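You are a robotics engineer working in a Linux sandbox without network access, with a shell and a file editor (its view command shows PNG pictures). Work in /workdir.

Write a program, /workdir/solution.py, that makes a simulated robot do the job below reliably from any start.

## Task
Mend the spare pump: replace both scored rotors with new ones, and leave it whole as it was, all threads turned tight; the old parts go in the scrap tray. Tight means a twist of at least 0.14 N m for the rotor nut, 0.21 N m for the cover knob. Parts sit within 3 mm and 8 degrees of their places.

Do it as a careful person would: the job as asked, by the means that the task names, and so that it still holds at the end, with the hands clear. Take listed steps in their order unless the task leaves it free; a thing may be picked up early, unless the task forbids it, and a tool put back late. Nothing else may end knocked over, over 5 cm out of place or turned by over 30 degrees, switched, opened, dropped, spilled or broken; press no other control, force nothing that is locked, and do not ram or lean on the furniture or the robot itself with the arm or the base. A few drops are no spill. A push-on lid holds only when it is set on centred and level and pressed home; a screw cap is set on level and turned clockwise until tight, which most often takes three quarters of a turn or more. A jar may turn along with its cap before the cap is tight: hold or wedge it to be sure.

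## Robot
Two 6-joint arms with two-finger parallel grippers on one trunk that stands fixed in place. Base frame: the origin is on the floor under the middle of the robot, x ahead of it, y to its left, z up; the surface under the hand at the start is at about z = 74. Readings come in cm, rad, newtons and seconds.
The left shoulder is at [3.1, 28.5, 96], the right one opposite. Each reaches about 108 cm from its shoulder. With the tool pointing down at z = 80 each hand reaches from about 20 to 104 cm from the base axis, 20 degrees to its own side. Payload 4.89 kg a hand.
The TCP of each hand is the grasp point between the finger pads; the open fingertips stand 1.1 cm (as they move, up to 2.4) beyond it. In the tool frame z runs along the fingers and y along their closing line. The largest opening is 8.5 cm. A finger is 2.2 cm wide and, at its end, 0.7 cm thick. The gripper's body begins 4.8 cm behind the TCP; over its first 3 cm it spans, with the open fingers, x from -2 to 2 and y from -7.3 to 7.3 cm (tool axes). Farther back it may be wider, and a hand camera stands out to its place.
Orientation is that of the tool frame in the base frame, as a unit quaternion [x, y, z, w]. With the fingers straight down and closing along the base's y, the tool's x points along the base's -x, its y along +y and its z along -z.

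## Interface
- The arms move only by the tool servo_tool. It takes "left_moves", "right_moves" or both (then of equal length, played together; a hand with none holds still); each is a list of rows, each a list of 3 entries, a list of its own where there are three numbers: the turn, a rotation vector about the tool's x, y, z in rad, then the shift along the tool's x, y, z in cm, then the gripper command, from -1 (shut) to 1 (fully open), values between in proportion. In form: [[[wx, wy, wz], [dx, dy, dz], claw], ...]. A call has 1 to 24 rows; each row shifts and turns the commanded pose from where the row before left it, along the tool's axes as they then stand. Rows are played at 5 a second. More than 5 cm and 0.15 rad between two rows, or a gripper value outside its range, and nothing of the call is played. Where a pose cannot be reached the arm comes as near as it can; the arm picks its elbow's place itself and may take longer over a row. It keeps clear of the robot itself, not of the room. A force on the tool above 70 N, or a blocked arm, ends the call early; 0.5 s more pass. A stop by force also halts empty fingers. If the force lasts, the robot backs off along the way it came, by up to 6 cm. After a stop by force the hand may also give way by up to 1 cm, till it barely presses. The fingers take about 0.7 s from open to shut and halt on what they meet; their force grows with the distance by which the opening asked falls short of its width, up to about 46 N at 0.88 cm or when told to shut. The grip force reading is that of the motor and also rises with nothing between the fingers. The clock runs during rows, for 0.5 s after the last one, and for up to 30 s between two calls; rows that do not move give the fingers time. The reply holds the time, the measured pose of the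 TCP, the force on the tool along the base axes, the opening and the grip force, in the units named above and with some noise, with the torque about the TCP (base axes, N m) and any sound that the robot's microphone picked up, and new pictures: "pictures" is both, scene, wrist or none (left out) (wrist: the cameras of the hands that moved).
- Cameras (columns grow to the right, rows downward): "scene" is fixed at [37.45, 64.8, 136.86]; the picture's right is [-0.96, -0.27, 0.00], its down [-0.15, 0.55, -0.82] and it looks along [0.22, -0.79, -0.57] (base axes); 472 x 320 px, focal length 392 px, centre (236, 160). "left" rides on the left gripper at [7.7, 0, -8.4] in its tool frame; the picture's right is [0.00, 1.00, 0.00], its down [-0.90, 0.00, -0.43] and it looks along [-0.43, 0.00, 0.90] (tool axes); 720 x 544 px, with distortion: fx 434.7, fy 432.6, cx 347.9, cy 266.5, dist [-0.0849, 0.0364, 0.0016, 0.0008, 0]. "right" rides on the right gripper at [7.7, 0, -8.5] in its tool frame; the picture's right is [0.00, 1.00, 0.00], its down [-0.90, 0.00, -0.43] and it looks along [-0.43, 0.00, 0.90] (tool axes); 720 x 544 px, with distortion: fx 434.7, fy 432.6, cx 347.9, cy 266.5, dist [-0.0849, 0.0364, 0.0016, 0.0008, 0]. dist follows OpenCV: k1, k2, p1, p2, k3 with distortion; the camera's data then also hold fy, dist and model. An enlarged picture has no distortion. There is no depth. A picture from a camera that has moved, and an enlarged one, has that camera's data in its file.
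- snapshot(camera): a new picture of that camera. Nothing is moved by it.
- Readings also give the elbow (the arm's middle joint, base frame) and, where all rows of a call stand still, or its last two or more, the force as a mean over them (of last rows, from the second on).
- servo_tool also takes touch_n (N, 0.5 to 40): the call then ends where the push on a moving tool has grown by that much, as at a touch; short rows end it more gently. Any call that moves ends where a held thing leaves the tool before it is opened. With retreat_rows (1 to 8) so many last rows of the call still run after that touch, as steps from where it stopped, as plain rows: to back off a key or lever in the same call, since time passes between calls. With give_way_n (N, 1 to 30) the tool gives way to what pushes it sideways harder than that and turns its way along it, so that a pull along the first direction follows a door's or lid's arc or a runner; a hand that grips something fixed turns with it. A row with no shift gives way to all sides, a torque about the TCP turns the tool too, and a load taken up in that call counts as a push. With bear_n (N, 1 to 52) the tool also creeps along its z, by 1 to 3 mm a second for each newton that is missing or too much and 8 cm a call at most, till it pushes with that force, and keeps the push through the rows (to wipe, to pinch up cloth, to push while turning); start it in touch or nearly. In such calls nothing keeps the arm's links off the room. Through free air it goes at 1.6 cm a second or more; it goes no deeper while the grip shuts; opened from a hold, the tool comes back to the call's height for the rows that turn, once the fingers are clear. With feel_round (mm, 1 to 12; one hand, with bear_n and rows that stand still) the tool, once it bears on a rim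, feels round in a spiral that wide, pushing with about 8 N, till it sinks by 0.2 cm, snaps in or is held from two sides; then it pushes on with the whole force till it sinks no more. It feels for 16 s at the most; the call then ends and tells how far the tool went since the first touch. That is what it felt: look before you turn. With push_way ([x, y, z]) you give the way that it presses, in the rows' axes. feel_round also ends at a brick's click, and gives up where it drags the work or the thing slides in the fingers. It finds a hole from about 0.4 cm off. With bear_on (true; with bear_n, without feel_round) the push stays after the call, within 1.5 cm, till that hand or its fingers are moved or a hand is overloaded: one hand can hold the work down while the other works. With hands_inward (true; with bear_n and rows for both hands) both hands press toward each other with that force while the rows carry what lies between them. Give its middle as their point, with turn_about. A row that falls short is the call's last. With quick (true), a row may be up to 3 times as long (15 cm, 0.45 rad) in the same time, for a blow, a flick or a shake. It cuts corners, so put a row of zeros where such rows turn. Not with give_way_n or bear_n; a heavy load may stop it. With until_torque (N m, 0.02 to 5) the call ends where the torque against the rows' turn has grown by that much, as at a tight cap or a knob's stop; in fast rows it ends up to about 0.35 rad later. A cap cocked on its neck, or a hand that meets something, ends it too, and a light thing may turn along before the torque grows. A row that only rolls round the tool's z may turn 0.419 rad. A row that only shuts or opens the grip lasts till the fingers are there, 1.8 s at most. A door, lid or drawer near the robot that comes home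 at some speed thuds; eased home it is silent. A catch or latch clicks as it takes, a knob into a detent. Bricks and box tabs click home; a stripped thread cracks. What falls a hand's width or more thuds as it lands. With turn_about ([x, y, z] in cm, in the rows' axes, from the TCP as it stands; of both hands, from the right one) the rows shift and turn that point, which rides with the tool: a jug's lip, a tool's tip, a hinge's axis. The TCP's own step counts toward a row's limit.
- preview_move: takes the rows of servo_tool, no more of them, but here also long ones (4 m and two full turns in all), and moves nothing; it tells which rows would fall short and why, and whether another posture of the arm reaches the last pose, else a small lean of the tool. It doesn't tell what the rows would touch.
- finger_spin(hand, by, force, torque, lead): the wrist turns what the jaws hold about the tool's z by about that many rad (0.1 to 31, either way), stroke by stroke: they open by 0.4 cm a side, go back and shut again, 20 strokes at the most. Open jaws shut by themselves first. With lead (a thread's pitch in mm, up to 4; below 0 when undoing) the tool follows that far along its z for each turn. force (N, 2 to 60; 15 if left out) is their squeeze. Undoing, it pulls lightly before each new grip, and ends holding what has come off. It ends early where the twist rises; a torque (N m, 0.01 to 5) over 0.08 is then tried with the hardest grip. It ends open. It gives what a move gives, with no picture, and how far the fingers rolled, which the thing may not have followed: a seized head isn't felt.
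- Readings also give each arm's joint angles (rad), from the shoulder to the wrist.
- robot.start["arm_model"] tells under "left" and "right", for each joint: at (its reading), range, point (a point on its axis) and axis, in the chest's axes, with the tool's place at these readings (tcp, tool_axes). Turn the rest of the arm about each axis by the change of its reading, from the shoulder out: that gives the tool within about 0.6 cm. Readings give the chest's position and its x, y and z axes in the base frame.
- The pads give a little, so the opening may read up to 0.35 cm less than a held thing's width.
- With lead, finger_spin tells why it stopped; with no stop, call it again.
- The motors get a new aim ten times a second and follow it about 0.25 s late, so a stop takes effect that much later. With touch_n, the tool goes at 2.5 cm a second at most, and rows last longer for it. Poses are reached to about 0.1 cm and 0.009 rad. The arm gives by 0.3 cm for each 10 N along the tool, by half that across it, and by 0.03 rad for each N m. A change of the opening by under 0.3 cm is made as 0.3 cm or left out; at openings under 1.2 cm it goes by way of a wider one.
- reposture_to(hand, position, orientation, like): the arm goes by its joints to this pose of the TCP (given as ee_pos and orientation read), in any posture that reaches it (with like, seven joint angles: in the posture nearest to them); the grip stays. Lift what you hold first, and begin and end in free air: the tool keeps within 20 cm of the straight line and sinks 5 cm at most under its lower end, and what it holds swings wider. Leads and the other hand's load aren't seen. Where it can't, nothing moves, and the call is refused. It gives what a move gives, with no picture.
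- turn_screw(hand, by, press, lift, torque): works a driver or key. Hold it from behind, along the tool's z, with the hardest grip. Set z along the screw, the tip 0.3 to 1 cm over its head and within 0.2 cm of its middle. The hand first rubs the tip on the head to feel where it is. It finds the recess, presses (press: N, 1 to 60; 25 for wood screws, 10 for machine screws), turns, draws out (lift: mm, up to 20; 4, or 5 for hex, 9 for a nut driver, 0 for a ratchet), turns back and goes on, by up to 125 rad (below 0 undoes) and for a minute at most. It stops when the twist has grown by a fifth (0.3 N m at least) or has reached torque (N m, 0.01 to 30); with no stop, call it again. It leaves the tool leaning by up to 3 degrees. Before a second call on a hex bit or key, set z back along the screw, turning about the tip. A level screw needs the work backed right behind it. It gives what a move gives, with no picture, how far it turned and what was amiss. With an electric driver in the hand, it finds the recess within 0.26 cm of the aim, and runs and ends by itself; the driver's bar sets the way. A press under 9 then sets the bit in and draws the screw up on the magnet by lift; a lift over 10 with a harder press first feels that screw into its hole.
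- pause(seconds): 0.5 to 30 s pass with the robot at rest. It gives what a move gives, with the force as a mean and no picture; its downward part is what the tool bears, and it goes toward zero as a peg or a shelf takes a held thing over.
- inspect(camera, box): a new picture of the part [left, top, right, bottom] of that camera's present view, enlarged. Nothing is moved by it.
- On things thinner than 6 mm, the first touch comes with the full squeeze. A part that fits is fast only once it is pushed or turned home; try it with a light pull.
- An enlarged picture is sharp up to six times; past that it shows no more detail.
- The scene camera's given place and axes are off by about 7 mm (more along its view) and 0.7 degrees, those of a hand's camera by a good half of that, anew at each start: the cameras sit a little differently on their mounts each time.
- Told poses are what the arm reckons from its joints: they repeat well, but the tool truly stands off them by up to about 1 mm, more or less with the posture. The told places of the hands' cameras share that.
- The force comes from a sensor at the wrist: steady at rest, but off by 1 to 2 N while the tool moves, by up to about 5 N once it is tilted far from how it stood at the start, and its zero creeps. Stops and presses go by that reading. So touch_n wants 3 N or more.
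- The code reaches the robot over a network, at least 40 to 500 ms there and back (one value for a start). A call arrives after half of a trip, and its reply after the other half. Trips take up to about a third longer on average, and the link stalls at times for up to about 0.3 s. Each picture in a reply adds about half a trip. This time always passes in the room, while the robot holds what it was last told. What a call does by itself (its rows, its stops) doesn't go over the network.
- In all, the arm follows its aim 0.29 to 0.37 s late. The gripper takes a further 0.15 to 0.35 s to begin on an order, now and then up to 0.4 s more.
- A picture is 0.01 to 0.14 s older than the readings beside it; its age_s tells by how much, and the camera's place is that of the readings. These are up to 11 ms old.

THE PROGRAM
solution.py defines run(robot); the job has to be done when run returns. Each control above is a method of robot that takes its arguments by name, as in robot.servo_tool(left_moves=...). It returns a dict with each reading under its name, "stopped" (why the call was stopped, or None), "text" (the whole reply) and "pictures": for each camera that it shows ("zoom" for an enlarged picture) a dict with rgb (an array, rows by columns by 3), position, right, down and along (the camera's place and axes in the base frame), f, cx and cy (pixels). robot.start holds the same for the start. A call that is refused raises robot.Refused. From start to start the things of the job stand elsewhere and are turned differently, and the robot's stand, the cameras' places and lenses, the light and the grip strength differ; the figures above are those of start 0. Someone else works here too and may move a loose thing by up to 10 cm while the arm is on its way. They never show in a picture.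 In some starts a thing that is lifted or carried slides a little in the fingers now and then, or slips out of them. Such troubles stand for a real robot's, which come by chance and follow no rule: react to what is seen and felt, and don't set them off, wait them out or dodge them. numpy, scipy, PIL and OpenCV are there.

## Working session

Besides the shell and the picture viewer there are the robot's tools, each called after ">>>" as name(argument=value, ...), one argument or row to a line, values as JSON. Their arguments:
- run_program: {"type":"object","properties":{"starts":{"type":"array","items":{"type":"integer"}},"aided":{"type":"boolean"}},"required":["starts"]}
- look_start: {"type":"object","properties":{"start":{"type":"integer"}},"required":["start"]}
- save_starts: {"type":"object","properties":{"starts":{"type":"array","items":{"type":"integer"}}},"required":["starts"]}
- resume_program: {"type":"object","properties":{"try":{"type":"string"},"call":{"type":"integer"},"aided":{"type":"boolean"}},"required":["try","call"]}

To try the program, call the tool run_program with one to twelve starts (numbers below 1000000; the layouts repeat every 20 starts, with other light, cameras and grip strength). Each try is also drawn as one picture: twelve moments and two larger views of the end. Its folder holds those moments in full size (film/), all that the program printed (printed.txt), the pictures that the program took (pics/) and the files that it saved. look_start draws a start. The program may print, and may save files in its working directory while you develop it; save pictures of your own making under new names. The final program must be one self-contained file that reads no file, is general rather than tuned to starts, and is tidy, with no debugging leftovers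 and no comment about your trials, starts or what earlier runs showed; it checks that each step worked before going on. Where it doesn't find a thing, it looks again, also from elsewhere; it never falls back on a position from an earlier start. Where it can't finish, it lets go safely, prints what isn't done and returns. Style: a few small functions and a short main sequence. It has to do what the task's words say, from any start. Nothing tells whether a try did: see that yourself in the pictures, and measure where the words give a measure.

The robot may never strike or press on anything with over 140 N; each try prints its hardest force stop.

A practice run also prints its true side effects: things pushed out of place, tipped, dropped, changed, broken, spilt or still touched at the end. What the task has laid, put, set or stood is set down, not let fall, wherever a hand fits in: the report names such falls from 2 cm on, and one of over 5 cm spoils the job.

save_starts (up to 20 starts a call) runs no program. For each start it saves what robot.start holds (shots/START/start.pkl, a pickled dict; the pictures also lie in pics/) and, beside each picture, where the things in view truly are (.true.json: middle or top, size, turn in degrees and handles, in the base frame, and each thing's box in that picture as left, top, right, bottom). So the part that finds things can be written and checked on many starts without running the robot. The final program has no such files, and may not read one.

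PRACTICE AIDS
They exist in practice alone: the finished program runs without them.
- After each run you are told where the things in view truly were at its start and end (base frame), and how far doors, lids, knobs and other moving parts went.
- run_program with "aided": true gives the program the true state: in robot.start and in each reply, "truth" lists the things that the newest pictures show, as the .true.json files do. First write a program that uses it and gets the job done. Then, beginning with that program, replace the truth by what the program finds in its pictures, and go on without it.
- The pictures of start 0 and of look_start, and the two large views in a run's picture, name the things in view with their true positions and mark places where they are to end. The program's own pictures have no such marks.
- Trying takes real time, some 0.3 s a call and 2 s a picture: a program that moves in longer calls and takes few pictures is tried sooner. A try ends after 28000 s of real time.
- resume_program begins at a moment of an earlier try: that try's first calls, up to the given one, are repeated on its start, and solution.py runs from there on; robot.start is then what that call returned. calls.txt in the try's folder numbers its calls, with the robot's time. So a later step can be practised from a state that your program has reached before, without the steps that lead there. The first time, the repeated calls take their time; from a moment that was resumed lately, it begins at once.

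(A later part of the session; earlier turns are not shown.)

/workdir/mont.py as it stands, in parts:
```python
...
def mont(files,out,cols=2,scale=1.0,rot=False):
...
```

```bash
cd /workdir; cat runs/011_start15/printed.txt | cut -c1-220 | head -80; cat mont.py
```

```text
   1.2 r go         p[ 55.03 -29.93 106.05] yaw 0.0 err[0.03 0.07 0.05][ 0. -0. -0.] F[0.2 0.2 0.1] Tz -0.01 gap 8.51  
   3.2 l survey     p[ 74.    19.97 108.04] yaw -0.0 err[-0.   -0.03  0.05][-0.  -0.1  0.1] F[-1.5 -0.1  0. ] Tz -0.01 gap 8.51  
   5.2 l survey     p[ 54.95  19.99 108.06] yaw 0.0 err[-0.05 -0.01  0.06][-0.   0.1  0. ] F[-0.4  0.2 -0.4] Tz 0.02 gap 8.51  
   7.5 l cal        p[75.45  7.27 99.01] yaw 0.0 err[-0.05 -0.03  0.01][-0.2  0.2  0.1] F[-0.4  0.4 -0.5] Tz 0.0 gap 8.51  
  10.0 l cal        p[81.53  7.33 95.96] yaw -114.6 err[ 0.03  0.03 -0.04][ 0.   0.2 -0.2] F[-1.1  0.1  0. ] Tz 0.01 gap 8.51  
  11.4 l cal        p[81.52  7.31 90.02] yaw -114.6 err[0.02 0.01 0.02][ 0.   0.2 -0.2] F[-0.3  1.6  0.4] Tz 0.0 gap 8.51  
  13.7 l cal        p[81.53  7.31 90.04] yaw -0.0 err[0.03 0.01 0.04][-0.1 -0.1  0.1] F[-0.6  1.7  0.1] Tz 0.0 gap 8.51  
  15.9 l cal        p[81.52  7.32 90.05] yaw 114.6 err[0.02 0.02 0.05][ 0.1  0.2 -0.2] F[-0.3  1.3  0.2] Tz 0.0 gap 8.51  
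  17.4 l cal        p[81.49  7.29 96.02] yaw 114.6 err[-0.01 -0.01  0.02][ 0.1  0.2 -0.2] F[-1.   0.7 -1. ] Tz -0.01 gap 8.51  
  19.7 l cal        p[81.48  7.29 96.  ] yaw -0.0 err[-0.02 -0.01  0.  ][ 0.2  0.1 -0. ] F[-0.1  1.3 -1.1] Tz 0.0 gap 8.51  
  22.5 l go         p[ 54.98  30.03 106.  ] yaw -0.0 err[-0.02  0.03 -0.  ][ 0.1 -0.1 -0.1] F[-0.4  1.4  0.1] Tz 0.01 gap 8.51  
  24.5 r survey     p[ 74.04 -19.97 108.02] yaw 0.0 err[0.04 0.03 0.02][ 0.  -0.1 -0.1] F[ 0.8 -0.7  0. ] Tz -0.03 gap 8.51  
  26.6 r survey     p[ 54.95 -19.98 108.01] yaw -0.0 err[-0.06  0.02  0.01][-0.1  0.1 -0.1] F[ 1.2 -0.2 -0.4] Tz -0.02 gap 8.51  
  28.8 r cal        p[75.44 -6.31 98.97] yaw 0.0 err[-0.06 -0.01 -0.03][ 0.   0.2 -0.2] F[-0.4 -0.2 -0.2] Tz 0.01 gap 8.51  
  31.3 r cal        p[81.51 -6.35 95.98] yaw -114.6 err[ 0.01 -0.05 -0.02][0.1 0.1 0.1] F[-0.3 -0.1  0. ] Tz 0.0 gap 8.51  
  32.7 r cal        p[81.49 -6.32 90.  ] yaw -114.6 err[-0.01 -0.02  0.  ][ 0.2 -0.  -0. ] F[-0.1  0.3  0.5] Tz 0.01 gap 8.51  
  35.0 r cal        p[81.49 -6.32 90.02] yaw -0.0 err[-0.01 -0.02  0.02][0.  0.1 0.2] F[ 0.1 -0.3  0.2] Tz 0.01 gap 8.51  
  37.2 r cal        p[81.51 -6.31 90.04] yaw 114.6 err[ 0.01 -0.01  0.04][-0.3  0.   0.1] F[ 0.  -0.1 -0.1] Tz 0.01 gap 8.51  
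  38.7 r cal        p[81.5  -6.37 96.  ] yaw 114.6 err[-0.   -0.07 -0.  ][ 0.1 -0.1  0.1] F[ 0.  -0.5 -0.5] Tz 0.0 gap 8.51  
  41.0 r cal        p[81.51 -6.35 95.99] yaw 0.0 err[ 0.01 -0.05 -0.01][ 0.2  0.  -0.2] F[-0.3  0.2 -0.6] Tz -0.01 gap 8.51  
  44.6 r go         p[ 55.05 -29.94 105.91] yaw 0.0 err[ 0.05  0.06 -0.09][ 0.2  0.  -0.2] F[0.3 0.4 0.1] Tz 0.0 gap 8.51  
  46.6 l survey     p[ 66.02  14.97 107.99] yaw 0.0 err[ 0.02 -0.03 -0.01][-0.1  0.  -0.1] F[-0.7  1.  -0.8] Tz 0.03 gap 8.51  
       [([72.0, 2.4, 75.8], 92.0, 0), ([75.8, 19.9, 75.8], -29.0, 0)]
  49.2 l go         p[71.98  2.39 93.99] yaw -88.0 err[-0.02 -0.01 -0.01][0.1 0.1 0.2] F[-0.6  1.3 -0.4] Tz 0.0 gap 5.53  
  50.6 l rotor      p[71.99  2.41 84.94] yaw -88.0 err[-0.01  0.01 -0.06][0.  0.  0.1] F[-0.7  0.4 -0.1] Tz 0.0 gap 5.53  
       [([72.0, 2.4, 75.8], 92.0, 0), ([75.8, 19.9, 75.8], -29.0, 0)]
  53.9 l go         p[71.99  2.48 79.57] yaw -88.0 err[-0.01  0.08  0.77][ 0.  -0.2  0.1] F[-1.7  2.2 -0.1] Tz 0.04 gap 4.01 stopped in row 5 (left hand): the force on the tool changed by as much as was asked; the c 
  56.2 l jaws0      p[71.96  2.36 79.94] yaw -88.1 err[-0.03 -0.12  0.37][-0.   0.2 -0. ] F[-1.2  0.3  2.2] Tz 0.01 gap 0.0 stopped in row 1 (left hand): the held thing left the tool; the commanded pose is now the  
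       [([72.9, 2.4, 75.8], 93.0, 0), ([75.8, 19.9, 75.8], -29.0, 0)]
  58.1 l go         p[71.98  2.41 94.02] yaw -88.0 err[-0.02  0.01  0.02][ 0.  -0.2  0.1] F[-0.5  0.3 -0.3] Tz 0.0 gap 0.0  
DROPPED
  60.1 l jaws4      p[71.99  2.4  94.03] yaw -88.0 err[-0.   -0.    0.03][ 0.  -0.1  0. ] F[-0.2  0.4 -0.5] Tz 0.0 gap 4.01  
  62.3 l put        p[71.97  2.4  93.96] yaw 17.2 err[-0.02 -0.   -0.04][-0.1 -0.1  0.1] F[-0.3  0.7 -0.1] Tz -0.01 gap 4.01  
       [([72.9, 2.4, 75.8], 93.0, 0), ([75.8, 19.9, 75.8], -29.0, 0)]
  64.4 l go         p[72.87  2.45 94.02] yaw -87.0 err[-0.03  0.05  0.02][ 0.  -0.2  0.1] F[-0.4  1.1 -0.6] Tz 0.0 gap 5.47  
  66.0 l rotor      p[72.91  2.41 84.99] yaw -87.0 err[ 0.01  0.01 -0.01][ 0.  -0.2  0. ] F[-0.4  1.   0.4] Tz 0.0 gap 5.47  
       [([72.9, 2.4, 75.8], 93.0, 0), ([75.8, 19.9, 75.8], -29.0, 0)]
  68.0 l go         p[72.94  2.41 83.39] yaw -87.0 err[0.04 0.01 4.59][-0.2 -0.2 -0.1] F[-2.   1.9  1. ] Tz 0.01 gap 4.01 stopped in row 3 (left hand): the force on the tool changed by as much as was asked; the c 
  69.4 l jaws0      p[72.92  2.41 83.31] yaw -86.9 err[-0.02  0.   -0.08][ 0.  0. -0.] F[0.  0.8 0.2] Tz 0.01 gap 0.0  
       [([72.9, 2.4, 75.8], 93.0, 0), ([75.8, 19.9, 75.8], -29.0, 0)]
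  71.1 l go         p[72.85  2.38 93.95] yaw -87.0 err[-0.05 -0.02 -0.05][-0.1  0.2 -0.1] F[-0.3  0.7 -0.6] Tz 0.01 gap 0.0  
DROPPED
  72.7 l jaws4      p[72.85  2.38 93.93] yaw -87.0 err[-0.04 -0.01 -0.07][-0.1  0.2 -0.1] F[-0.3  0.7 -0.7] Tz -0.01 gap 4.01  
  74.9 l put        p[72.85  2.37 93.95] yaw 17.2 err[-0.04 -0.02 -0.05][-0.   0.2  0.1] F[-0.6  0.9 -0.7] Tz -0.02 gap 4.01  
       [([72.9, 2.4, 75.8], 93.0, 0), ([75.8, 19.9, 75.8], -29.0, 0)]
  77.0 l go         p[72.86  2.37 93.96] yaw -87.0 err[-0.04 -0.03 -0.04][-0.1  0.1  0.2] F[-0.7  0.9 -0.2] Tz 0.0 gap 5.47  
  78.3 l rotor      p[72.9   2.36 84.99] yaw -87.0 err[ 0.   -0.04 -0.01][-0.   0.2  0.2] F[-1.1  0.7  0. ] Tz 0.0 gap 5.47  
       [([72.9, 2.4, 75.8], 93.0, 0), ([75.8, 19.9, 75.8], -29.0, 0)]
  80.3 l go         p[72.96  2.39 83.39] yaw -87.0 err[ 0.06 -0.01  4.59][-0.2  0.1  0.1] F[-1.2  1.   2.2] Tz -0.01 gap 4.01 stopped in row 3 (left hand): the force on the tool changed by as much as was asked; the c 
  81.9 l jaws0      p[72.89  2.38 83.35] yaw -87.1 err[-0.07 -0.01 -0.04][0.1 0.1 0.2] F[-1.3  0.  -0.3] Tz -0.01 gap 0.0  
       [([72.9, 2.4, 75.8], 93.0, 0), ([75.8, 19.9, 75.8], -29.0, 0)]
  83.7 l go         p[72.86  2.37 94.03] yaw -87.0 err[-0.04 -0.03  0.03][ 0.2 -0.2  0.2] F[-1.5  0.5 -0.3] Tz -0.01 gap 0.0  
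DROPPED
  85.3 l jaws4      p[72.86  2.36 94.02] yaw -87.0 err[-0.03 -0.03  0.02][ 0.2 -0.2 -0.4] F[-0.7  0.7 -0.7] Tz 0.0 gap 4.01  
  87.5 l put        p[72.92  2.4  94.01] yaw 17.2 err[0.03 0.01 0.01][-0.2  0.7 -0.1] F[-1.2  0.9 -0.7] Tz -0.01 gap 4.01  
       [([72.9, 2.4, 75.8], 93.0, 0), ([75.8, 19.9, 75.8], -29.0, 0)]
  90.5 l go         p[75.75 19.87 93.98] yaw -29.0 err[-0.05 -0.03 -0.02][ 0.1  0.1 -0. ] F[-0.1  0.3 -0.5] Tz -0.01 gap 5.47  
  92.8 l rotor      p[75.69 19.93 84.94] yaw -29.0 err[-0.11  0.03 -0.06][ 0.1  0.1 -0. ] F[-1.   0.7 -0.2] Tz -0.01 gap 5.47  
       [([72.9, 2.4, 75.8], 93.0, 0), ([75.8, 19.9, 75.8], -29.0, 0)]
  96.1 l go         p[75.71 19.93 78.8 ] yaw -29.0 err[-0.09  0.03 -0.  ][ 0.1  0.1 -0. ] F[-0.5  0.4 -0.1] Tz -0.01 gap 4.01  
  97.7 l jaws0      p[75.71 19.94 78.8 ] yaw -29.0 err[-0.09  0.04 -0.  ][ 0.1  0.1 -0. ] F[-0.7  0.1  0.4] Tz 0.0 gap 2.49  
       [([72.9, 2.4, 75.8], 93.0, 0), ([75.8, 19.9, 75.8], -29.0, 0)]
  99.9 l go         p[75.78 19.92 94.01] yaw -29.0 err[-0.02  0.02  0.01][ 0.2  0.2 -0. ] F[-1.3  0.7 -4. ] Tz 0.0 gap 2.49  
 102.7 l held       p[46.   19.92 94.  ] yaw 17.2 err[ 0.   -0.08  0.  ][-0.1 -0.   0.2] F[-0.1  1.4 -3.6] Tz 0.0 gap 2.49  
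       [([72.9, 2.4, 75.8], 93.0, 0), ([46.1, 20.0, 91.0], 17.0, 0)]
 104.1 l go         p[46.   19.96 80.56] yaw 17.2 err[-0.   -0.04  0.06][ 0.  -0.1 -0.3] F[ 0.3  0.7 -3.2] Tz 0.01 gap 2.49  
 106.3 l go         p[46.  20.  78.8] yaw 17.2 err[ 0. -0.  1.][-0.1 -0.  -0.3] F[-1.1  0.3 -2.4] Tz 0.0 gap 2.49 stopped in row 8 (left hand): the force on the tool changed by as much as was asked; the c 
 107.7 l jaws4      p[45.99 20.   78.8 ] yaw 17.5 err[-0.01  0.    0.  ][-0.  0.  0.] F[-1.1  0.5  0. ] Tz 0.01 gap 4.05  
 109.5 l put        p[45.99 20.   93.98] yaw 17.2 err[-0.01 -0.   -0.02][-0.1 -0.   0.2] F[-0.3  0.  -0.8] Tz -0.01 gap 4.05  
       [([72.9, 2.4, 75.8], 93.0, 0), ([46.1, 20.0, 75.8], 18.0, 0)]
 111.2 l go         p[46.09 19.97 94.02] yaw 18.0 err[-0.01 -0.03  0.02][-0.1 -0.   0.1] F[-0.5  0.5 -1. ] Tz 0.0 gap 5.53  
 112.8 l rotor      p[46.   19.99 85.03] yaw 18.0 err[-0.1  -0.01  0.03][-0.1  0.1  0.1] F[-0.8  1.1  0.3] Tz 0.01 gap 5.53  
       [([72.9, 2.4, 75.8], 93.0, 0), ([46.1, 20.0, 75.8], 18.0, 0)]
 116.2 l go         p[46.1  19.96 78.8 ] yaw 18.0 err[ 0.   -0.04  0.  ][-0.1  0.1  0.1] F[-0.1  1.1  0.6] Tz 0.01 gap 4.05  
 117.8 l jaws0      p[46.1  19.97 78.8 ] yaw 18.0 err[ 0.   -0.03  0.  ][-0.1  0.1  0.1] F[-1.1  1.   0.9] Tz 0.02 gap 2.49  
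       [([72.9, 2.4, 75.8], 93.0, 0), ([46.1, 20.0, 75.8], 18.0, 0)]
 120.0 l go         p[46.01 20.03 93.97] yaw 18.0 err[-0.09  0.03 -0.03][-0.1  0.1  0.1] F[-0.7  0.6 -4.5] Tz 0.0 gap 2.49  
 121.2 l held       p[48.03 20.05 93.98] yaw 17.2 err[ 0.03  0.05 -0.02][0.2 0.  0.2] F[-1.1  1.4 -3.4] Tz -0.01 gap 2.49  
       [([72.9, 2.4, 75.8], 93.0, 0), ([48.0, 20.1, 91.0], 17.0, 0)]
 122.6 l go         p[47.99 19.92 80.52] yaw 17.2 err[-0.01 -0.08  0.02][0.2 0.  0.2] F[-0.9  0.8 -3.4] Tz 0.01 gap 2.49  
import sys,cv2,numpy as np,os
def mont(files,out,cols=2,scale=1.0,rot=False):
    ims=[]
    for f in files:
        m=cv2.imread(f) if isinstance(f,str) else f
        if rot: m=m[::-1,::-1].copy()
        if scale!=1: m=cv2.resize(m,None,fx=scale,fy=scale,interpolation=cv2.INTER_AREA if scale<1 else cv2.INTER_CUBIC)
        if isinstance(f,str): cv2.putText(m,os.path.basename(f)[:-4],(4,16),0,0.55,(0,255,255),1,cv2.LINE_AA)
        ims.append(m)
    H=max(m.shape[0] for m in ims);W=max(m.shape[1] for m in ims)
    rows=(len(ims)+cols-1)//cols
    o=np.zeros((rows*H,cols*W,3),np.uint8)
    for i,m in enumerate(ims): o[i//cols*H:i//cols*H+m.shape[0],i%cols*W:i%cols*W+m.shape[1]]=m
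    cv2.imwrite(out,o)
if __name__=='__main__':
    mont(sys.argv[5:],sys.argv[1],int(sys.argv[2]),float(sys.argv[3]),sys.argv[4]=='r')
```

```bash
cd /workdir; cat > sh.py <<'EOF'
import pickle,cv2,numpy as np
def load(p):
    S=pickle.load(open(p if p.endswith('.pkl') else f'runs/{p}/shots.pkl','rb'))
    for s in S:
        s['pic']['rgb']=cv2.imdecode(s['pic']['rgb'],cv2.IMREAD_COLOR)
    return S
EOF
python3 -c "
from sh import *; from mont import mont
S=load('011_start15')
for i,s in enumerate(S): print(i,s['tag'],s['side'],s['pose'][:3,3].round(1),s['gap'])
ims=[S[i]['pic']['rgb'][:,:,::-1].copy() for i in (18,19,20,21,22,23)]
mont(ims,'v/a.png',3,0.8)
"
```

```text
0 survey left [ 74.  20. 108.] 8.51
1 survey left [ 55.   20.  108.1] 8.51
2 cal left [75.4  7.3 99. ] 8.51
3 cal left [81.5  7.3 96. ] 8.51
4 cal left [81.5  7.3 90. ] 8.51
5 cal left [81.5  7.3 90. ] 8.51
6 cal left [81.5  7.3 90. ] 8.51
7 cal left [81.5  7.3 96. ] 8.51
8 cal left [81.5  7.3 96. ] 8.51
9 survey right [ 74. -20. 108.] 8.51
10 survey right [ 55. -20. 108.] 8.51
11 cal right [75.4 -6.3 99. ] 8.51
12 cal right [81.5 -6.4 96. ] 8.51
13 cal right [81.5 -6.3 90. ] 8.51
14 cal right [81.5 -6.3 90. ] 8.51
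15 cal right [81.5 -6.3 90. ] 8.51
16 cal right [81.5 -6.4 96. ] 8.51
17 cal right [81.5 -6.4 96. ] 8.51
18 survey left [ 66.  15. 108.] 8.51
19 rotor left [72.   2.4 84.9] 5.53
20 gripped left [72.   2.4 79.9] 0.0
21 put left [72.   2.4 94. ] 4.01
22 rotor left [72.9  2.4 85. ] 5.47
23 gripped left [72.9  2.4 83.3] 0.0
24 put left [72.8  2.4 94. ] 4.01
25 rotor left [72.9  2.4 85. ] 5.47
26 gripped left [72.9  2.4 83.4] 0.0
27 put left [72.9  2.4 94. ] 4.01
28 rotor left [75.7 19.9 84.9] 5.47
29 gripped left [75.7 19.9 78.8] 2.49
30 held left [46.  19.9 94. ] 2.49
31 put left [46. 20. 94.] 4.05
32 rotor left [46. 20. 85.] 5.53
33 gripped left [46.1 20.  78.8] 2.49
34 held left [48. 20. 94.] 2.49
35 put left [48.  19.9 94. ] 4.05
36 rotor left [47.9 19.9 85. ] 5.53
37 gripped left [48.  19.9 78.8] 2.49
38 held left [50.1 20.  94. ] 2.49
39 put left [50. 20. 94.] 4.05
```

View /workdir/v/a.png

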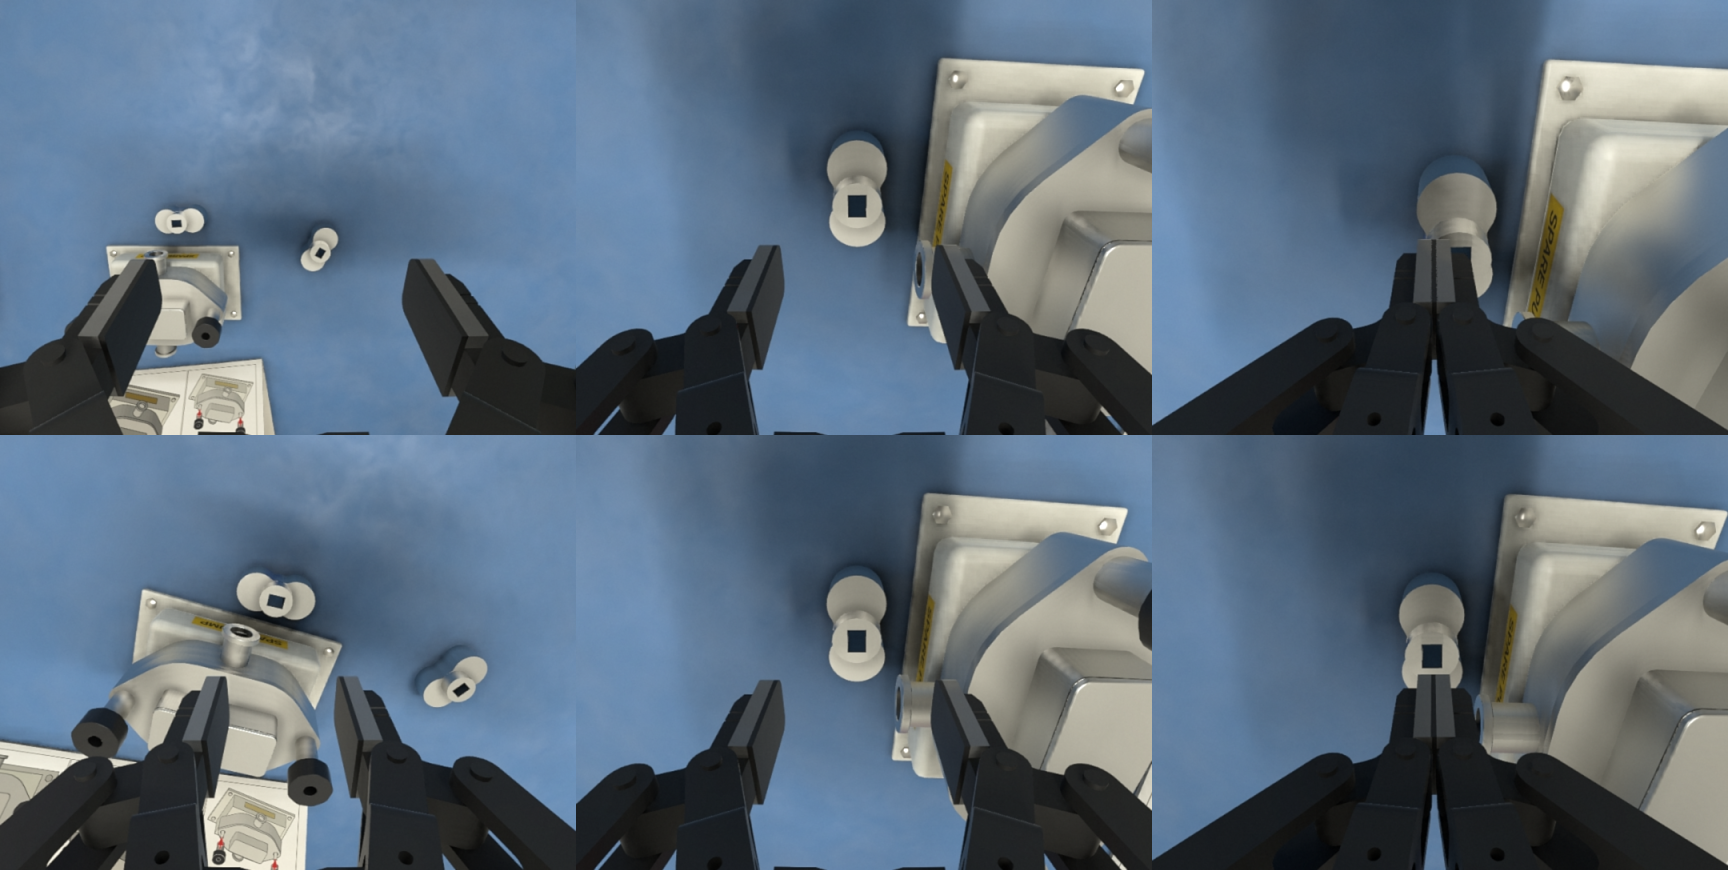

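```bash
cd /workdir; sed -n 22,100p runs/011_start7/printed.txt | cut -c1-200; python3 -c "
from sh import *; from mont import mont
S=load('011_start7')
for i,s in enumerate(S[18:]): print(i+18,s['tag'],s['side'],s['pose'][:3,3].round(1),s['gap'])
"
```

```text
  45.1 l survey     p[ 65.91  15.01 107.93] yaw -0.0 err[-0.09  0.01 -0.07][ 0.1 -0.1  0.2] F[-0.7 -0.3 -0.8] Tz -0.03 gap 8.53  
       [([83.7, 28.3, 75.8], 121.0, 0), ([66.3, 13.0, 75.8], 52.0, 0)]
  47.9 l go         p[83.64 28.3  93.92] yaw -59.0 err[-0.06  0.01 -0.08][ 0.2 -0.1  0.1] F[-0.5  0.  -1. ] Tz 0.0 gap 5.51  
  49.2 l rotor      p[83.7  28.3  84.97] yaw -59.0 err[-0.   -0.   -0.03][-0.1 -0.1 -0. ] F[-0.3 -0.9  0.1] Tz 0.0 gap 5.51  
       [([83.7, 28.3, 75.8], 121.0, 0), ([66.3, 13.0, 75.8], 52.0, 0)]
  52.6 l go         p[83.72 28.3  78.82] yaw -59.0 err[ 0.02 -0.    0.02][-0.1 -0.1 -0. ] F[-0.8  0.4 -0.2] Tz 0.0 gap 4.03  
  54.0 l jaws0      p[83.73 28.3  78.84] yaw -59.0 err[ 0.03 -0.    0.04][-0.1 -0.1 -0. ] F[-0.3  1.   0.1] Tz -0.01 gap 2.48  
       [([83.7, 28.3, 75.8], 121.0, 0), ([66.3, 13.0, 75.8], 52.0, 0)]
  56.2 l go         p[83.68 28.29 94.02] yaw -59.0 err[-0.02 -0.01  0.02][-0.1 -0.1 -0. ] F[ 0.3  0.2 -4.4] Tz -0.01 gap 2.48  
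  60.0 l held       p[45.99  7.94 94.06] yaw 17.2 err[-0.01 -0.06  0.06][0.1 0.  0.1] F[-0.2  1.2 -3. ] Tz -0.01 gap 2.48  
       [([46.0, 7.9, 91.0], -163.0, 0), ([66.3, 13.0, 75.8], 52.0, 0)]
  61.6 l go         p[46.04  7.97 80.55] yaw 17.2 err[ 0.04 -0.03  0.05][0.1 0.  0.1] F[-0.5  1.1 -2.6] Tz 0.0 gap 2.48  
  64.1 l go         p[46.    7.96 78.86] yaw 17.2 err[-0.   -0.04  1.06][0.1 0.  0.1] F[-0.9 -0.1 -3. ] Tz 0.0 gap 2.48 stopped in row 9 (left hand): the force on the tool changed by as much as was as
  65.4 l jaws4      p[46.    7.96 78.86] yaw 17.1 err[0. 0. 0.][-0.  0. -0.] F[-0.9 -0.1 -0.1] Tz 0.0 gap 4.0  
  67.2 l put        p[46.02  7.97 93.99] yaw 17.2 err[ 0.02  0.01 -0.01][0.1 0.  0.1] F[-0.9  0.1 -0.8] Tz 0.0 gap 4.03  
       [([46.0, 7.9, 75.8], -163.0, 0), ([66.3, 13.0, 75.8], 52.0, 0)]
  68.8 l go         p[46.09  7.87 94.01] yaw 17.0 err[ 0.08 -0.03  0.01][-0.2  0.1 -0.1] F[ 0.3  0.1 -1.3] Tz -0.01 gap 5.51  
  70.4 l rotor      p[45.99  7.9  84.97] yaw 17.0 err[-0.01 -0.   -0.03][-0.2  0.1 -0.1] F[-0.1  0.   1.1] Tz 0.0 gap 5.51  
       [([46.0, 7.9, 75.8], -163.0, 0), ([66.3, 13.0, 75.8], 52.0, 0)]
  73.7 l go         p[45.97  7.9  78.79] yaw 17.0 err[-0.02 -0.   -0.01][-0.2  0.1 -0.1] F[ 0.2 -0.1 -0.3] Tz 0.0 gap 4.0  
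  75.1 l jaws0      p[45.96  7.9  78.79] yaw 17.0 err[-0.03 -0.   -0.01][-0.2  0.1 -0. ] F[ 0.2 -0.2 -0.4] Tz 0.01 gap 2.48  
       [([46.0, 7.9, 75.8], -163.0, 0), ([66.3, 13.0, 75.8], 52.0, 0)]
  77.3 l go         p[45.98  7.92 93.98] yaw 17.0 err[-0.01  0.02 -0.02][-0.4  0.1 -0.1] F[-0.2  0.6 -3.7] Tz -0.02 gap 2.48  
  78.5 l held       p[48.06  8.01 93.97] yaw 17.2 err[ 0.06  0.01 -0.03][-0.4  0.1  0.1] F[-1.3 -0.2 -3.9] Tz -0.02 gap 2.48  
       [([48.1, 8.0, 91.0], -163.0, 0), ([66.3, 13.0, 75.8], 52.0, 0)]
  80.1 l go         p[47.99  7.99 80.5 ] yaw 17.2 err[-0.01 -0.01 -0.  ][0.1 0.1 0.1] F[-0.6 -0.3 -3.1] Tz 0.0 gap 2.48  
  82.4 l go         p[48.02  8.02 78.8 ] yaw 17.2 err[0.02 0.02 1.  ][0.1 0.1 0.1] F[-0.6  0.6 -3.1] Tz 0.01 gap 2.48 stopped in row 8 (left hand): the force on the tool changed by as much as was aske
  83.8 l jaws4      p[48.01  8.03 78.81] yaw 17.1 err[-0.01  0.01  0.01][ 0. -0. -0.] F[-0.7  0.8 -0.3] Tz 0.01 gap 4.0  
  85.6 l put        p[47.95  7.96 94.02] yaw 17.2 err[-0.07 -0.06  0.02][-0.1 -0.1  0.1] F[0.  0.  0.1] Tz -0.02 gap 4.0  
       [([48.1, 8.0, 75.8], -163.0, 0), ([66.3, 13.0, 75.8], 52.0, 0)]
  87.2 l go         p[48.04  7.99 94.02] yaw 17.0 err[-0.06 -0.01  0.02][-0.1 -0.1 -0.1] F[-0.1  0.5 -0.3] Tz -0.02 gap 5.51  
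  88.8 l rotor      p[48.08  7.94 84.99] yaw 17.0 err[-0.02 -0.06 -0.01][-0.1 -0.  -0.1] F[ 0.1  0.2 -0.1] Tz 0.01 gap 5.51  
       [([48.1, 8.0, 75.8], -163.0, 0), ([66.3, 13.0, 75.8], 52.0, 0)]
  92.1 l go         p[48.1   7.95 78.78] yaw 17.0 err[ 0.   -0.05 -0.02][-0.1 -0.1 -0.1] F[-1.3  0.7 -0.5] Tz 0.0 gap 4.0  
  93.5 l jaws0      p[48.1   7.96 78.77] yaw 17.0 err[ 0.   -0.04 -0.03][-0.1 -0.  -0.1] F[-1.   0.5 -0.9] Tz 0.0 gap 2.48  
       [([48.1, 7.9, 75.8], -163.0, 0), ([66.3, 13.0, 75.8], 52.0, 0)]
  95.6 l go         p[48.08  7.96 93.96] yaw 17.0 err[-0.02 -0.04 -0.04][ 0.  -0.1 -0.1] F[ 0.6  0.3 -0.7] Tz -0.03 gap 0.0 stopped in row 6 (left hand): the held thing left the tool; the commanded po
LOST
DROPPED
  97.2 l jaws4      p[48.07  7.96 93.97] yaw 17.1 err[-0.01  0.    0.01][-0.1 -0.   0. ] F[ 0.6  0.3 -0.7] Tz -0.03 gap 4.0  
  98.3 l put        p[48.07  7.96 93.97] yaw 17.2 err[-0.01  0.   -0.03][-0.1 -0.1  0.1] F[ 0.8  0.2 -0.8] Tz -0.03 gap 4.0  
       [([50.9, 7.1, 75.5], 155.0, 90), ([66.3, 13.0, 75.8], 52.0, 0)]
 100.5 l go         p[66.3  13.03 94.04] yaw 52.0 err[-0.    0.03  0.04][-0.3 -0.   0. ] F[-0.6  0.  -1.2] Tz -0.01 gap 5.47  
 102.1 l rotor      p[66.31 12.94 85.  ] yaw 52.0 err[ 0.   -0.06  0.  ][-0.1 -0.1  0.1] F[0.1 0.1 0. ] Tz 0.0 gap 5.47  
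       [([50.9, 7.1, 75.5], 155.0, 90), ([66.3, 13.0, 75.8], 52.0, 0)]
 105.5 l go         p[66.32 13.   78.82] yaw 52.0 err[0.02 0.   0.02][-0.1 -0.   0. ] F[-0.4  0.1 -0.3] Tz 0.01 gap 4.0  
 107.0 l jaws0      p[66.33 13.   78.82] yaw 52.0 err[0.03 0.   0.02][-0.1 -0.   0. ] F[-1.   0.   0.1] Tz 0.01 gap 2.48  
       [([50.9, 7.1, 75.5], 155.0, 90), ([66.3, 13.0, 75.8], 52.0, 0)]
 109.0 l go         p[66.32 12.98 90.32] yaw 52.0 err[ 0.02 -0.02 -3.68][ 0.1 -0.2  0. ] F[-0.3  0.7 -0.5] Tz -0.02 gap 0.0 stopped in row 5 (left hand): the held thing left the tool; the commanded po
LOST
DROPPED
 110.8 l jaws4      p[66.32 12.99 90.32] yaw 52.0 err[0.   0.01 0.  ][-0.1  0.1  0. ] F[-0.3  0.8 -0.6] Tz -0.02 gap 4.0  
 112.3 l put        p[66.27 13.02 93.97] yaw 17.2 err[-0.05  0.04 -0.03][-0.1 -0.   0.1] F[-0.4  0.5  0.1] Tz -0.01 gap 4.0  
       [([50.9, 7.1, 75.5], 155.0, 90), ([68.9, 13.3, 75.8], 52.0, 0)]
 113.8 l go         p[68.91 13.25 93.98] yaw 52.0 err[ 0.01 -0.05 -0.02][-0.1 -0.   0. ] F[-1.4  0.2 -0.4] Tz -0.02 gap 5.47  
 115.1 l rotor      p[68.87 13.36 85.04] yaw 52.0 err[-0.03  0.06  0.04][-0.1 -0.   0. ] F[-0.3  0.6  0.1] Tz 0.0 gap 5.47  
       [([50.9, 7.1, 75.5], 155.0, 90), ([68.9, 13.3, 75.8], 52.0, 0)]
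 118.5 l go         p[68.88 13.27 78.76] yaw 52.0 err[-0.02 -0.03 -0.04][-0.1 -0.1  0.1] F[0.1 0.5 0.3] Tz 0.0 gap 4.0  
 120.0 l jaws0      p[68.88 13.26 78.76] yaw 52.0 err[-0.02 -0.04 -0.04][-0.1 -0.1  0.1] F[0.9 0.6 0.2] Tz 0.0 gap 2.48  
       [([50.9, 7.1, 75.5], 155.0, 90), ([68.9, 13.3, 75.8], 52.0, 0)]
 122.2 l go         p[68.87 13.33 94.04] yaw 52.0 err[-0.03  0.03  0.04][-0.1 -0.1  0.1] F[-0.4  0.4 -3.3] Tz -0.03 gap 2.48  
 124.6 l held       p[47.91 19.99 93.98] yaw 17.2 err[-0.09 -0.01 -0.02][-0.   0.1 -0.2] F[ 0.3  0.4 -4.7] Tz -0.01 gap 2.48  
       [([50.9, 7.1, 75.5], 155.0, 90), ([48.0, 20.0, 91.0], 18.0, 0)]
 126.2 l go         p[47.95 19.9  80.47] yaw 17.2 err[-0.05 -0.1  -0.03][-0.   0.  -0.2] F[-0.1  0.2 -3.7] Tz -0.01 gap 2.48  
 128.5 l go         p[48.05 19.91 78.79] yaw 17.2 err[ 0.06 -0.09  0.99][-0.   0.  -0.2] F[-0.7  1.  -2.2] Tz -0.01 gap 2.48 stopped in row 8 (left hand): the force on the tool changed by as much as w
 129.9 l jaws4      p[48.04 19.91 78.79] yaw 17.4 err[-0.01  0.    0.  ][ 0.  0. -0.] F[-0.5  1.2  0.3] Tz -0.01 gap 4.0  
 131.6 l put        p[48.   19.97 94.04] yaw 17.2 err[-0.05  0.06  0.04][0.4 0.2 0.3] F[-0.4  0.4 -0.1] Tz -0.03 gap 4.0  
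       [([50.9, 7.1, 75.5], 155.0, 90), ([48.1, 19.9, 75.8], 18.0, 0)]
 133.3 l go         p[48.09 20.02 94.01] yaw 18.0 err[-0.01  0.12  0.01][0.3 0.2 0.1] F[-0.5  0.4  0.2] Tz -0.03 gap 5.51  
 134.9 l rotor      p[48.06 19.93 84.99] yaw 18.0 err[-0.04  0.03 -0.01][ 0.1 -0.1  0.1] F[0.9 0.2 0.8] Tz -0.01 gap 5.51  
       [([50.9, 7.1, 75.5], 155.0, 90), ([48.1, 19.9, 75.8], 18.0, 0)]
 138.2 l go         p[48.05 19.92 78.83] yaw 18.0 err[-0.05  0.02  0.03][ 0.1 -0.1  0.1] F[-0.4  0.1 -0.7] Tz 0.0 gap 4.0  
 139.8 l jaws0      p[48.04 19.92 78.82] yaw 18.0 err[-0.06  0.02  0.02][ 0.1 -0.1  0.1] F[ 0.   0.  -0.3] Tz 0.01 gap 2.48  
       [([50.9, 7.1, 75.5], 155.0, 90), ([48.1, 19.9, 75.8], 18.0, 0)]
 142.0 l go         p[48.04 19.96 93.98] yaw 18.0 err[-0.06  0.06 -0.02][0.1 0.  0.1] F[-1.   0.8 -3.9] Tz -0.03 gap 2.48  
 143.1 l held       p[49.97 20.04 93.94] yaw 17.2 err[-0.03  0.04 -0.06][-0.   0.1  0.2] F[-1.1  0.7 -3.7] Tz -0.02 gap 2.48  
       [([50.9, 7.1, 75.5], 155.0, 90), ([50.0, 20.0, 91.0], 17.0, 0)]
 144.6 l go         p[49.97 20.03 80.56] yaw 17.2 err[-0.03  0.03  0.06][-0.  -0.   0.2] F[ 0.4  0.5 -3.4] Tz -0.01 gap 2.48  
 146.8 l go         p[50.02 20.02 78.79] yaw 17.2 err[0.02 0.02 0.99][-0.   0.1  0.2] F[ 0.6  0.2 -2.7] Tz -0.01 gap 2.48 stopped in row 8 (left hand): the force on the tool changed by as much as was 
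18 survey left [ 65.9  15.  107.9] 8.53
19 rotor left [83.7 28.3 85. ] 5.51
20 gripped left [83.7 28.3 78.8] 2.48
21 held left [46.   7.9 94.1] 2.48
22 put left [46.  8. 94.] 4.03
23 rotor left [46.   7.9 85. ] 5.51
24 gripped left [46.   7.9 78.8] 2.48
25 held left [48.1  8.  94. ] 2.48
26 put left [48.  8. 94.] 4.0
27 rotor left [48.1  7.9 85. ] 5.51
28 gripped left [48.1  8.  78.8] 2.48
29 put left [48.1  8.  94. ] 4.0
30 rotor left [66.3 12.9 85. ] 5.47
31 gripped left [66.3 13.  78.8] 2.48
32 put left [66.3 13.  94. ] 4.0
33 rotor left [68.9 13.4 85. ] 5.47
34 gripped left [68.9 13.3 78.8] 2.48
35 held left [47.9 20.  94. ] 2.48
36 put left [48. 20. 94.] 4.0
37 rotor left [48.1 19.9 85. ] 5.51
38 gripped left [48.  19.9 78.8] 2.48
39 held left [50.  20.  93.9] 2.48
40 put left [50. 20. 94.] 4.0
```

```bash
cd /workdir; ls runs/011_start7 runs/011_start7/pics | head -40; cat runs/011_start7/calls.txt | sed -n 55,75p | cut -c1-250; python3 -c "
from sh import *; from mont import mont
S=load('011_start7')
ims=[S[i]['pic']['rgb'][:,:,::-1].copy() for i in (18,27,28,29,32,35)]
mont(ims,'v/a.png',3,0.8)
"
```

```text
runs/011_start7:
calls.txt
film
film.png
pics
printed.txt
shots.pkl
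solution.py

runs/011_start7/pics:
000_left.json
000_left.png
000_right.json
000_right.png
000_scene.json
000_scene.png
002_left.json
002_left.png
003_left.json
003_left.png
004_left.json
004_left.png
006_left.json
006_left.png
007_left.json
007_left.png
008_left.json
008_left.png
010_left.json
010_left.png
011_left.json
011_left.png
012_left.json
012_left.png
015_right.json
015_right.png
016_right.json
016_right.png
018_right.json
018_right.png
55 105.5 s servo_tool
56 107.0 s servo_tool
57 107.4 s snapshot
58 109.0 s servo_tool
59 110.8 s servo_tool
60 112.3 s servo_tool
61 113.8 s servo_tool
62 115.1 s servo_tool
63 118.5 s servo_tool
64 120.0 s servo_tool
65 120.2 s snapshot
66 122.2 s servo_tool
67 124.6 s servo_tool
68 126.2 s servo_tool
69 128.5 s servo_tool
70 129.9 s servo_tool
71 131.6 s servo_tool
72 133.3 s servo_tool
73 134.9 s servo_tool
74 138.2 s servo_tool
75 139.8 s servo_tool
```

View /workdir/v/a.png

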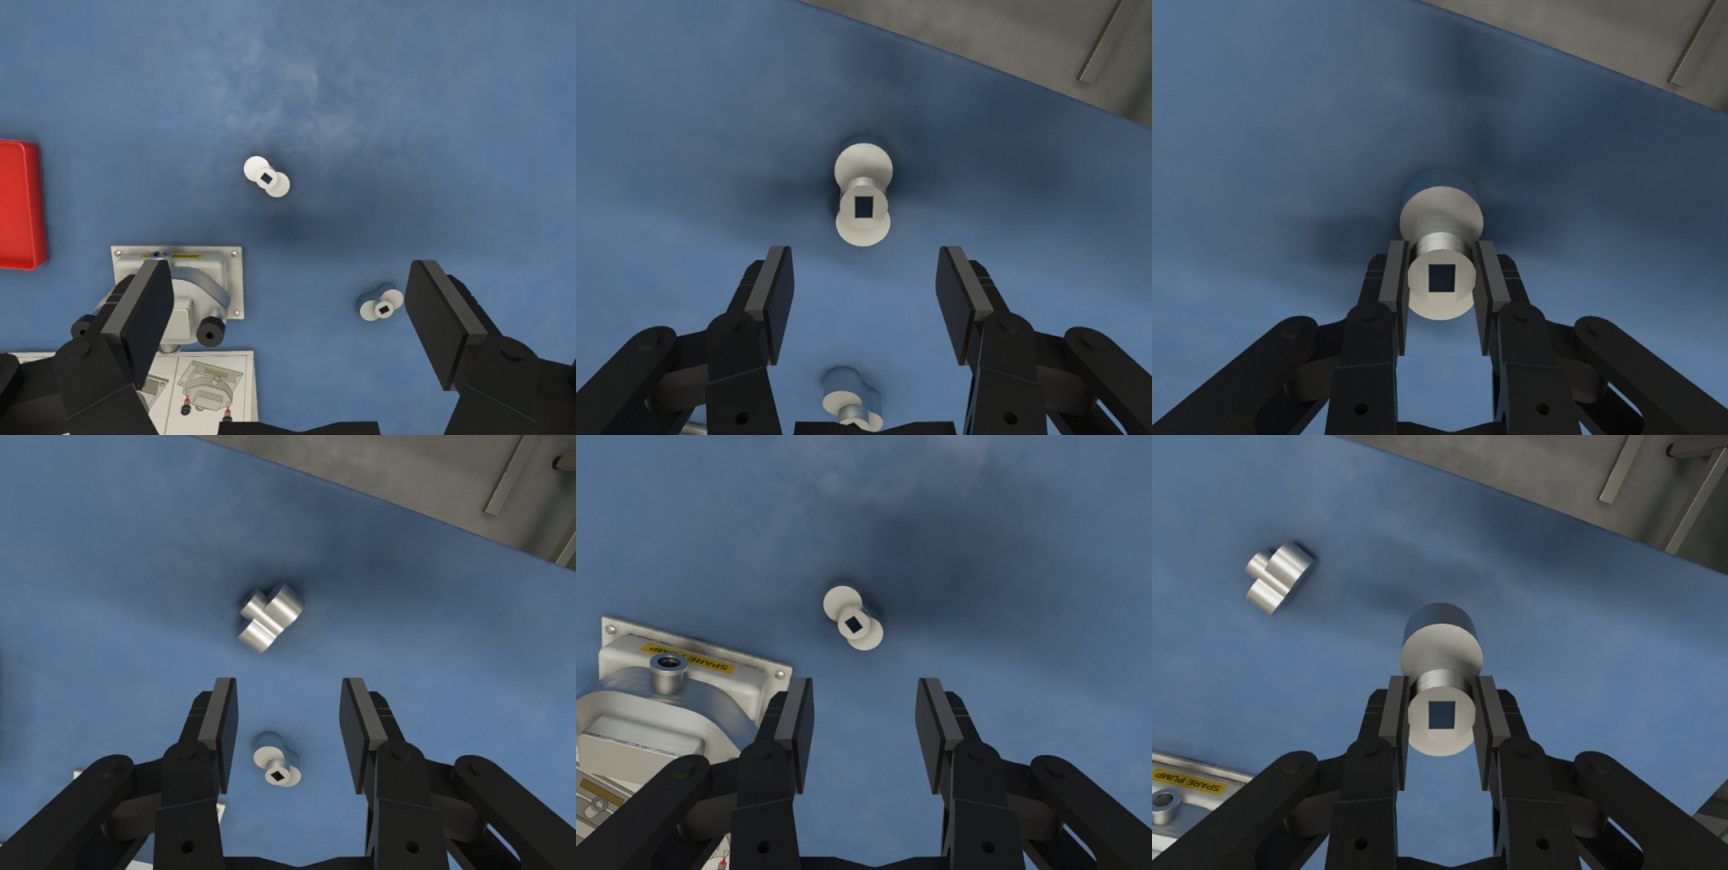

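```bash
cd /workdir; for r in 002 003 004 005 006 007 008 009 010; do echo $r $(ls runs/${r}_start0/pics | grep png | tr '\n' ' '); done
```

```text
002 000_left.png 000_right.png 000_scene.png 001_left.png 002_zoom.png 003_zoom.png 004_zoom.png 005_zoom.png 006_left.png 008_zoom.png 009_left.png 010_left.png 014_left.png 015_zoom.png
003 000_left.png 000_right.png 000_scene.png 026_left.png 028_left.png 034_left.png
004 035_left.png 047_left.png 048_left.png 048_scene.png 051_left.png 052_left.png 053_left.png 058_right.png 061_right.png
005 064_right.png 082_right.png 083_right.png 086_right.png 087_right.png 088_right.png 090_right.png 091_right.png 095_right.png 096_right.png 097_right.png 099_right.png 104_right.png 106_right.png 107_right.png 108_zoom.png 109_right.png 110_zoom.png 111_right.png 112_zoom.png 113_right.png 114_zoom.png
006 118_right.png 120_right.png 150_right.png 155_right.png 157_right.png 158_right.png 159_right.png 185_right.png 189_right.png 191_right.png 192_right.png 193_zoom.png 195_right.png 198_right.png 201_right.png 203_right.png 205_right.png 207_right.png 210_right.png 212_right.png 214_right.png 215_zoom.png 216_right.png 217_zoom.png 218_right.png 219_zoom.png
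007 227_right.png 233_right.png 236_right.png 238_right.png 241_right.png 243_right.png 245_left.png 247_left.png 248_left.png 249_left.png 250_left.png 255_left.png 258_left.png 259_left.png 264_left.png 265_left.png 266_left.png 267_left.png 270_left.png 272_left.png
008 280_right.png 284_right.png 287_right.png 289_right.png 291_right.png 293_right.png 295_right.png
009 299_right.png 301_right.png 303_right.png 331_right.png 333_right.png 340_right.png 343_right.png 351_right.png
010 352_right.png 358_right.png 359_right.png 361_right.png 362_right.png 364_right.png 366_right.png 368_right.png 373_left.png 377_left.png 379_left.png 381_left.png 383_left.png 414_left.png
```

```bash
cd /workdir; python3 mont.py v/a.png 3 0.85 n runs/005_start0/pics/{087,090,096,097,099,107}_right.png runs/006_start0/pics/{191,214}_right.png runs/010_start0/pics/358_right.png
```

```text
(no output)
```

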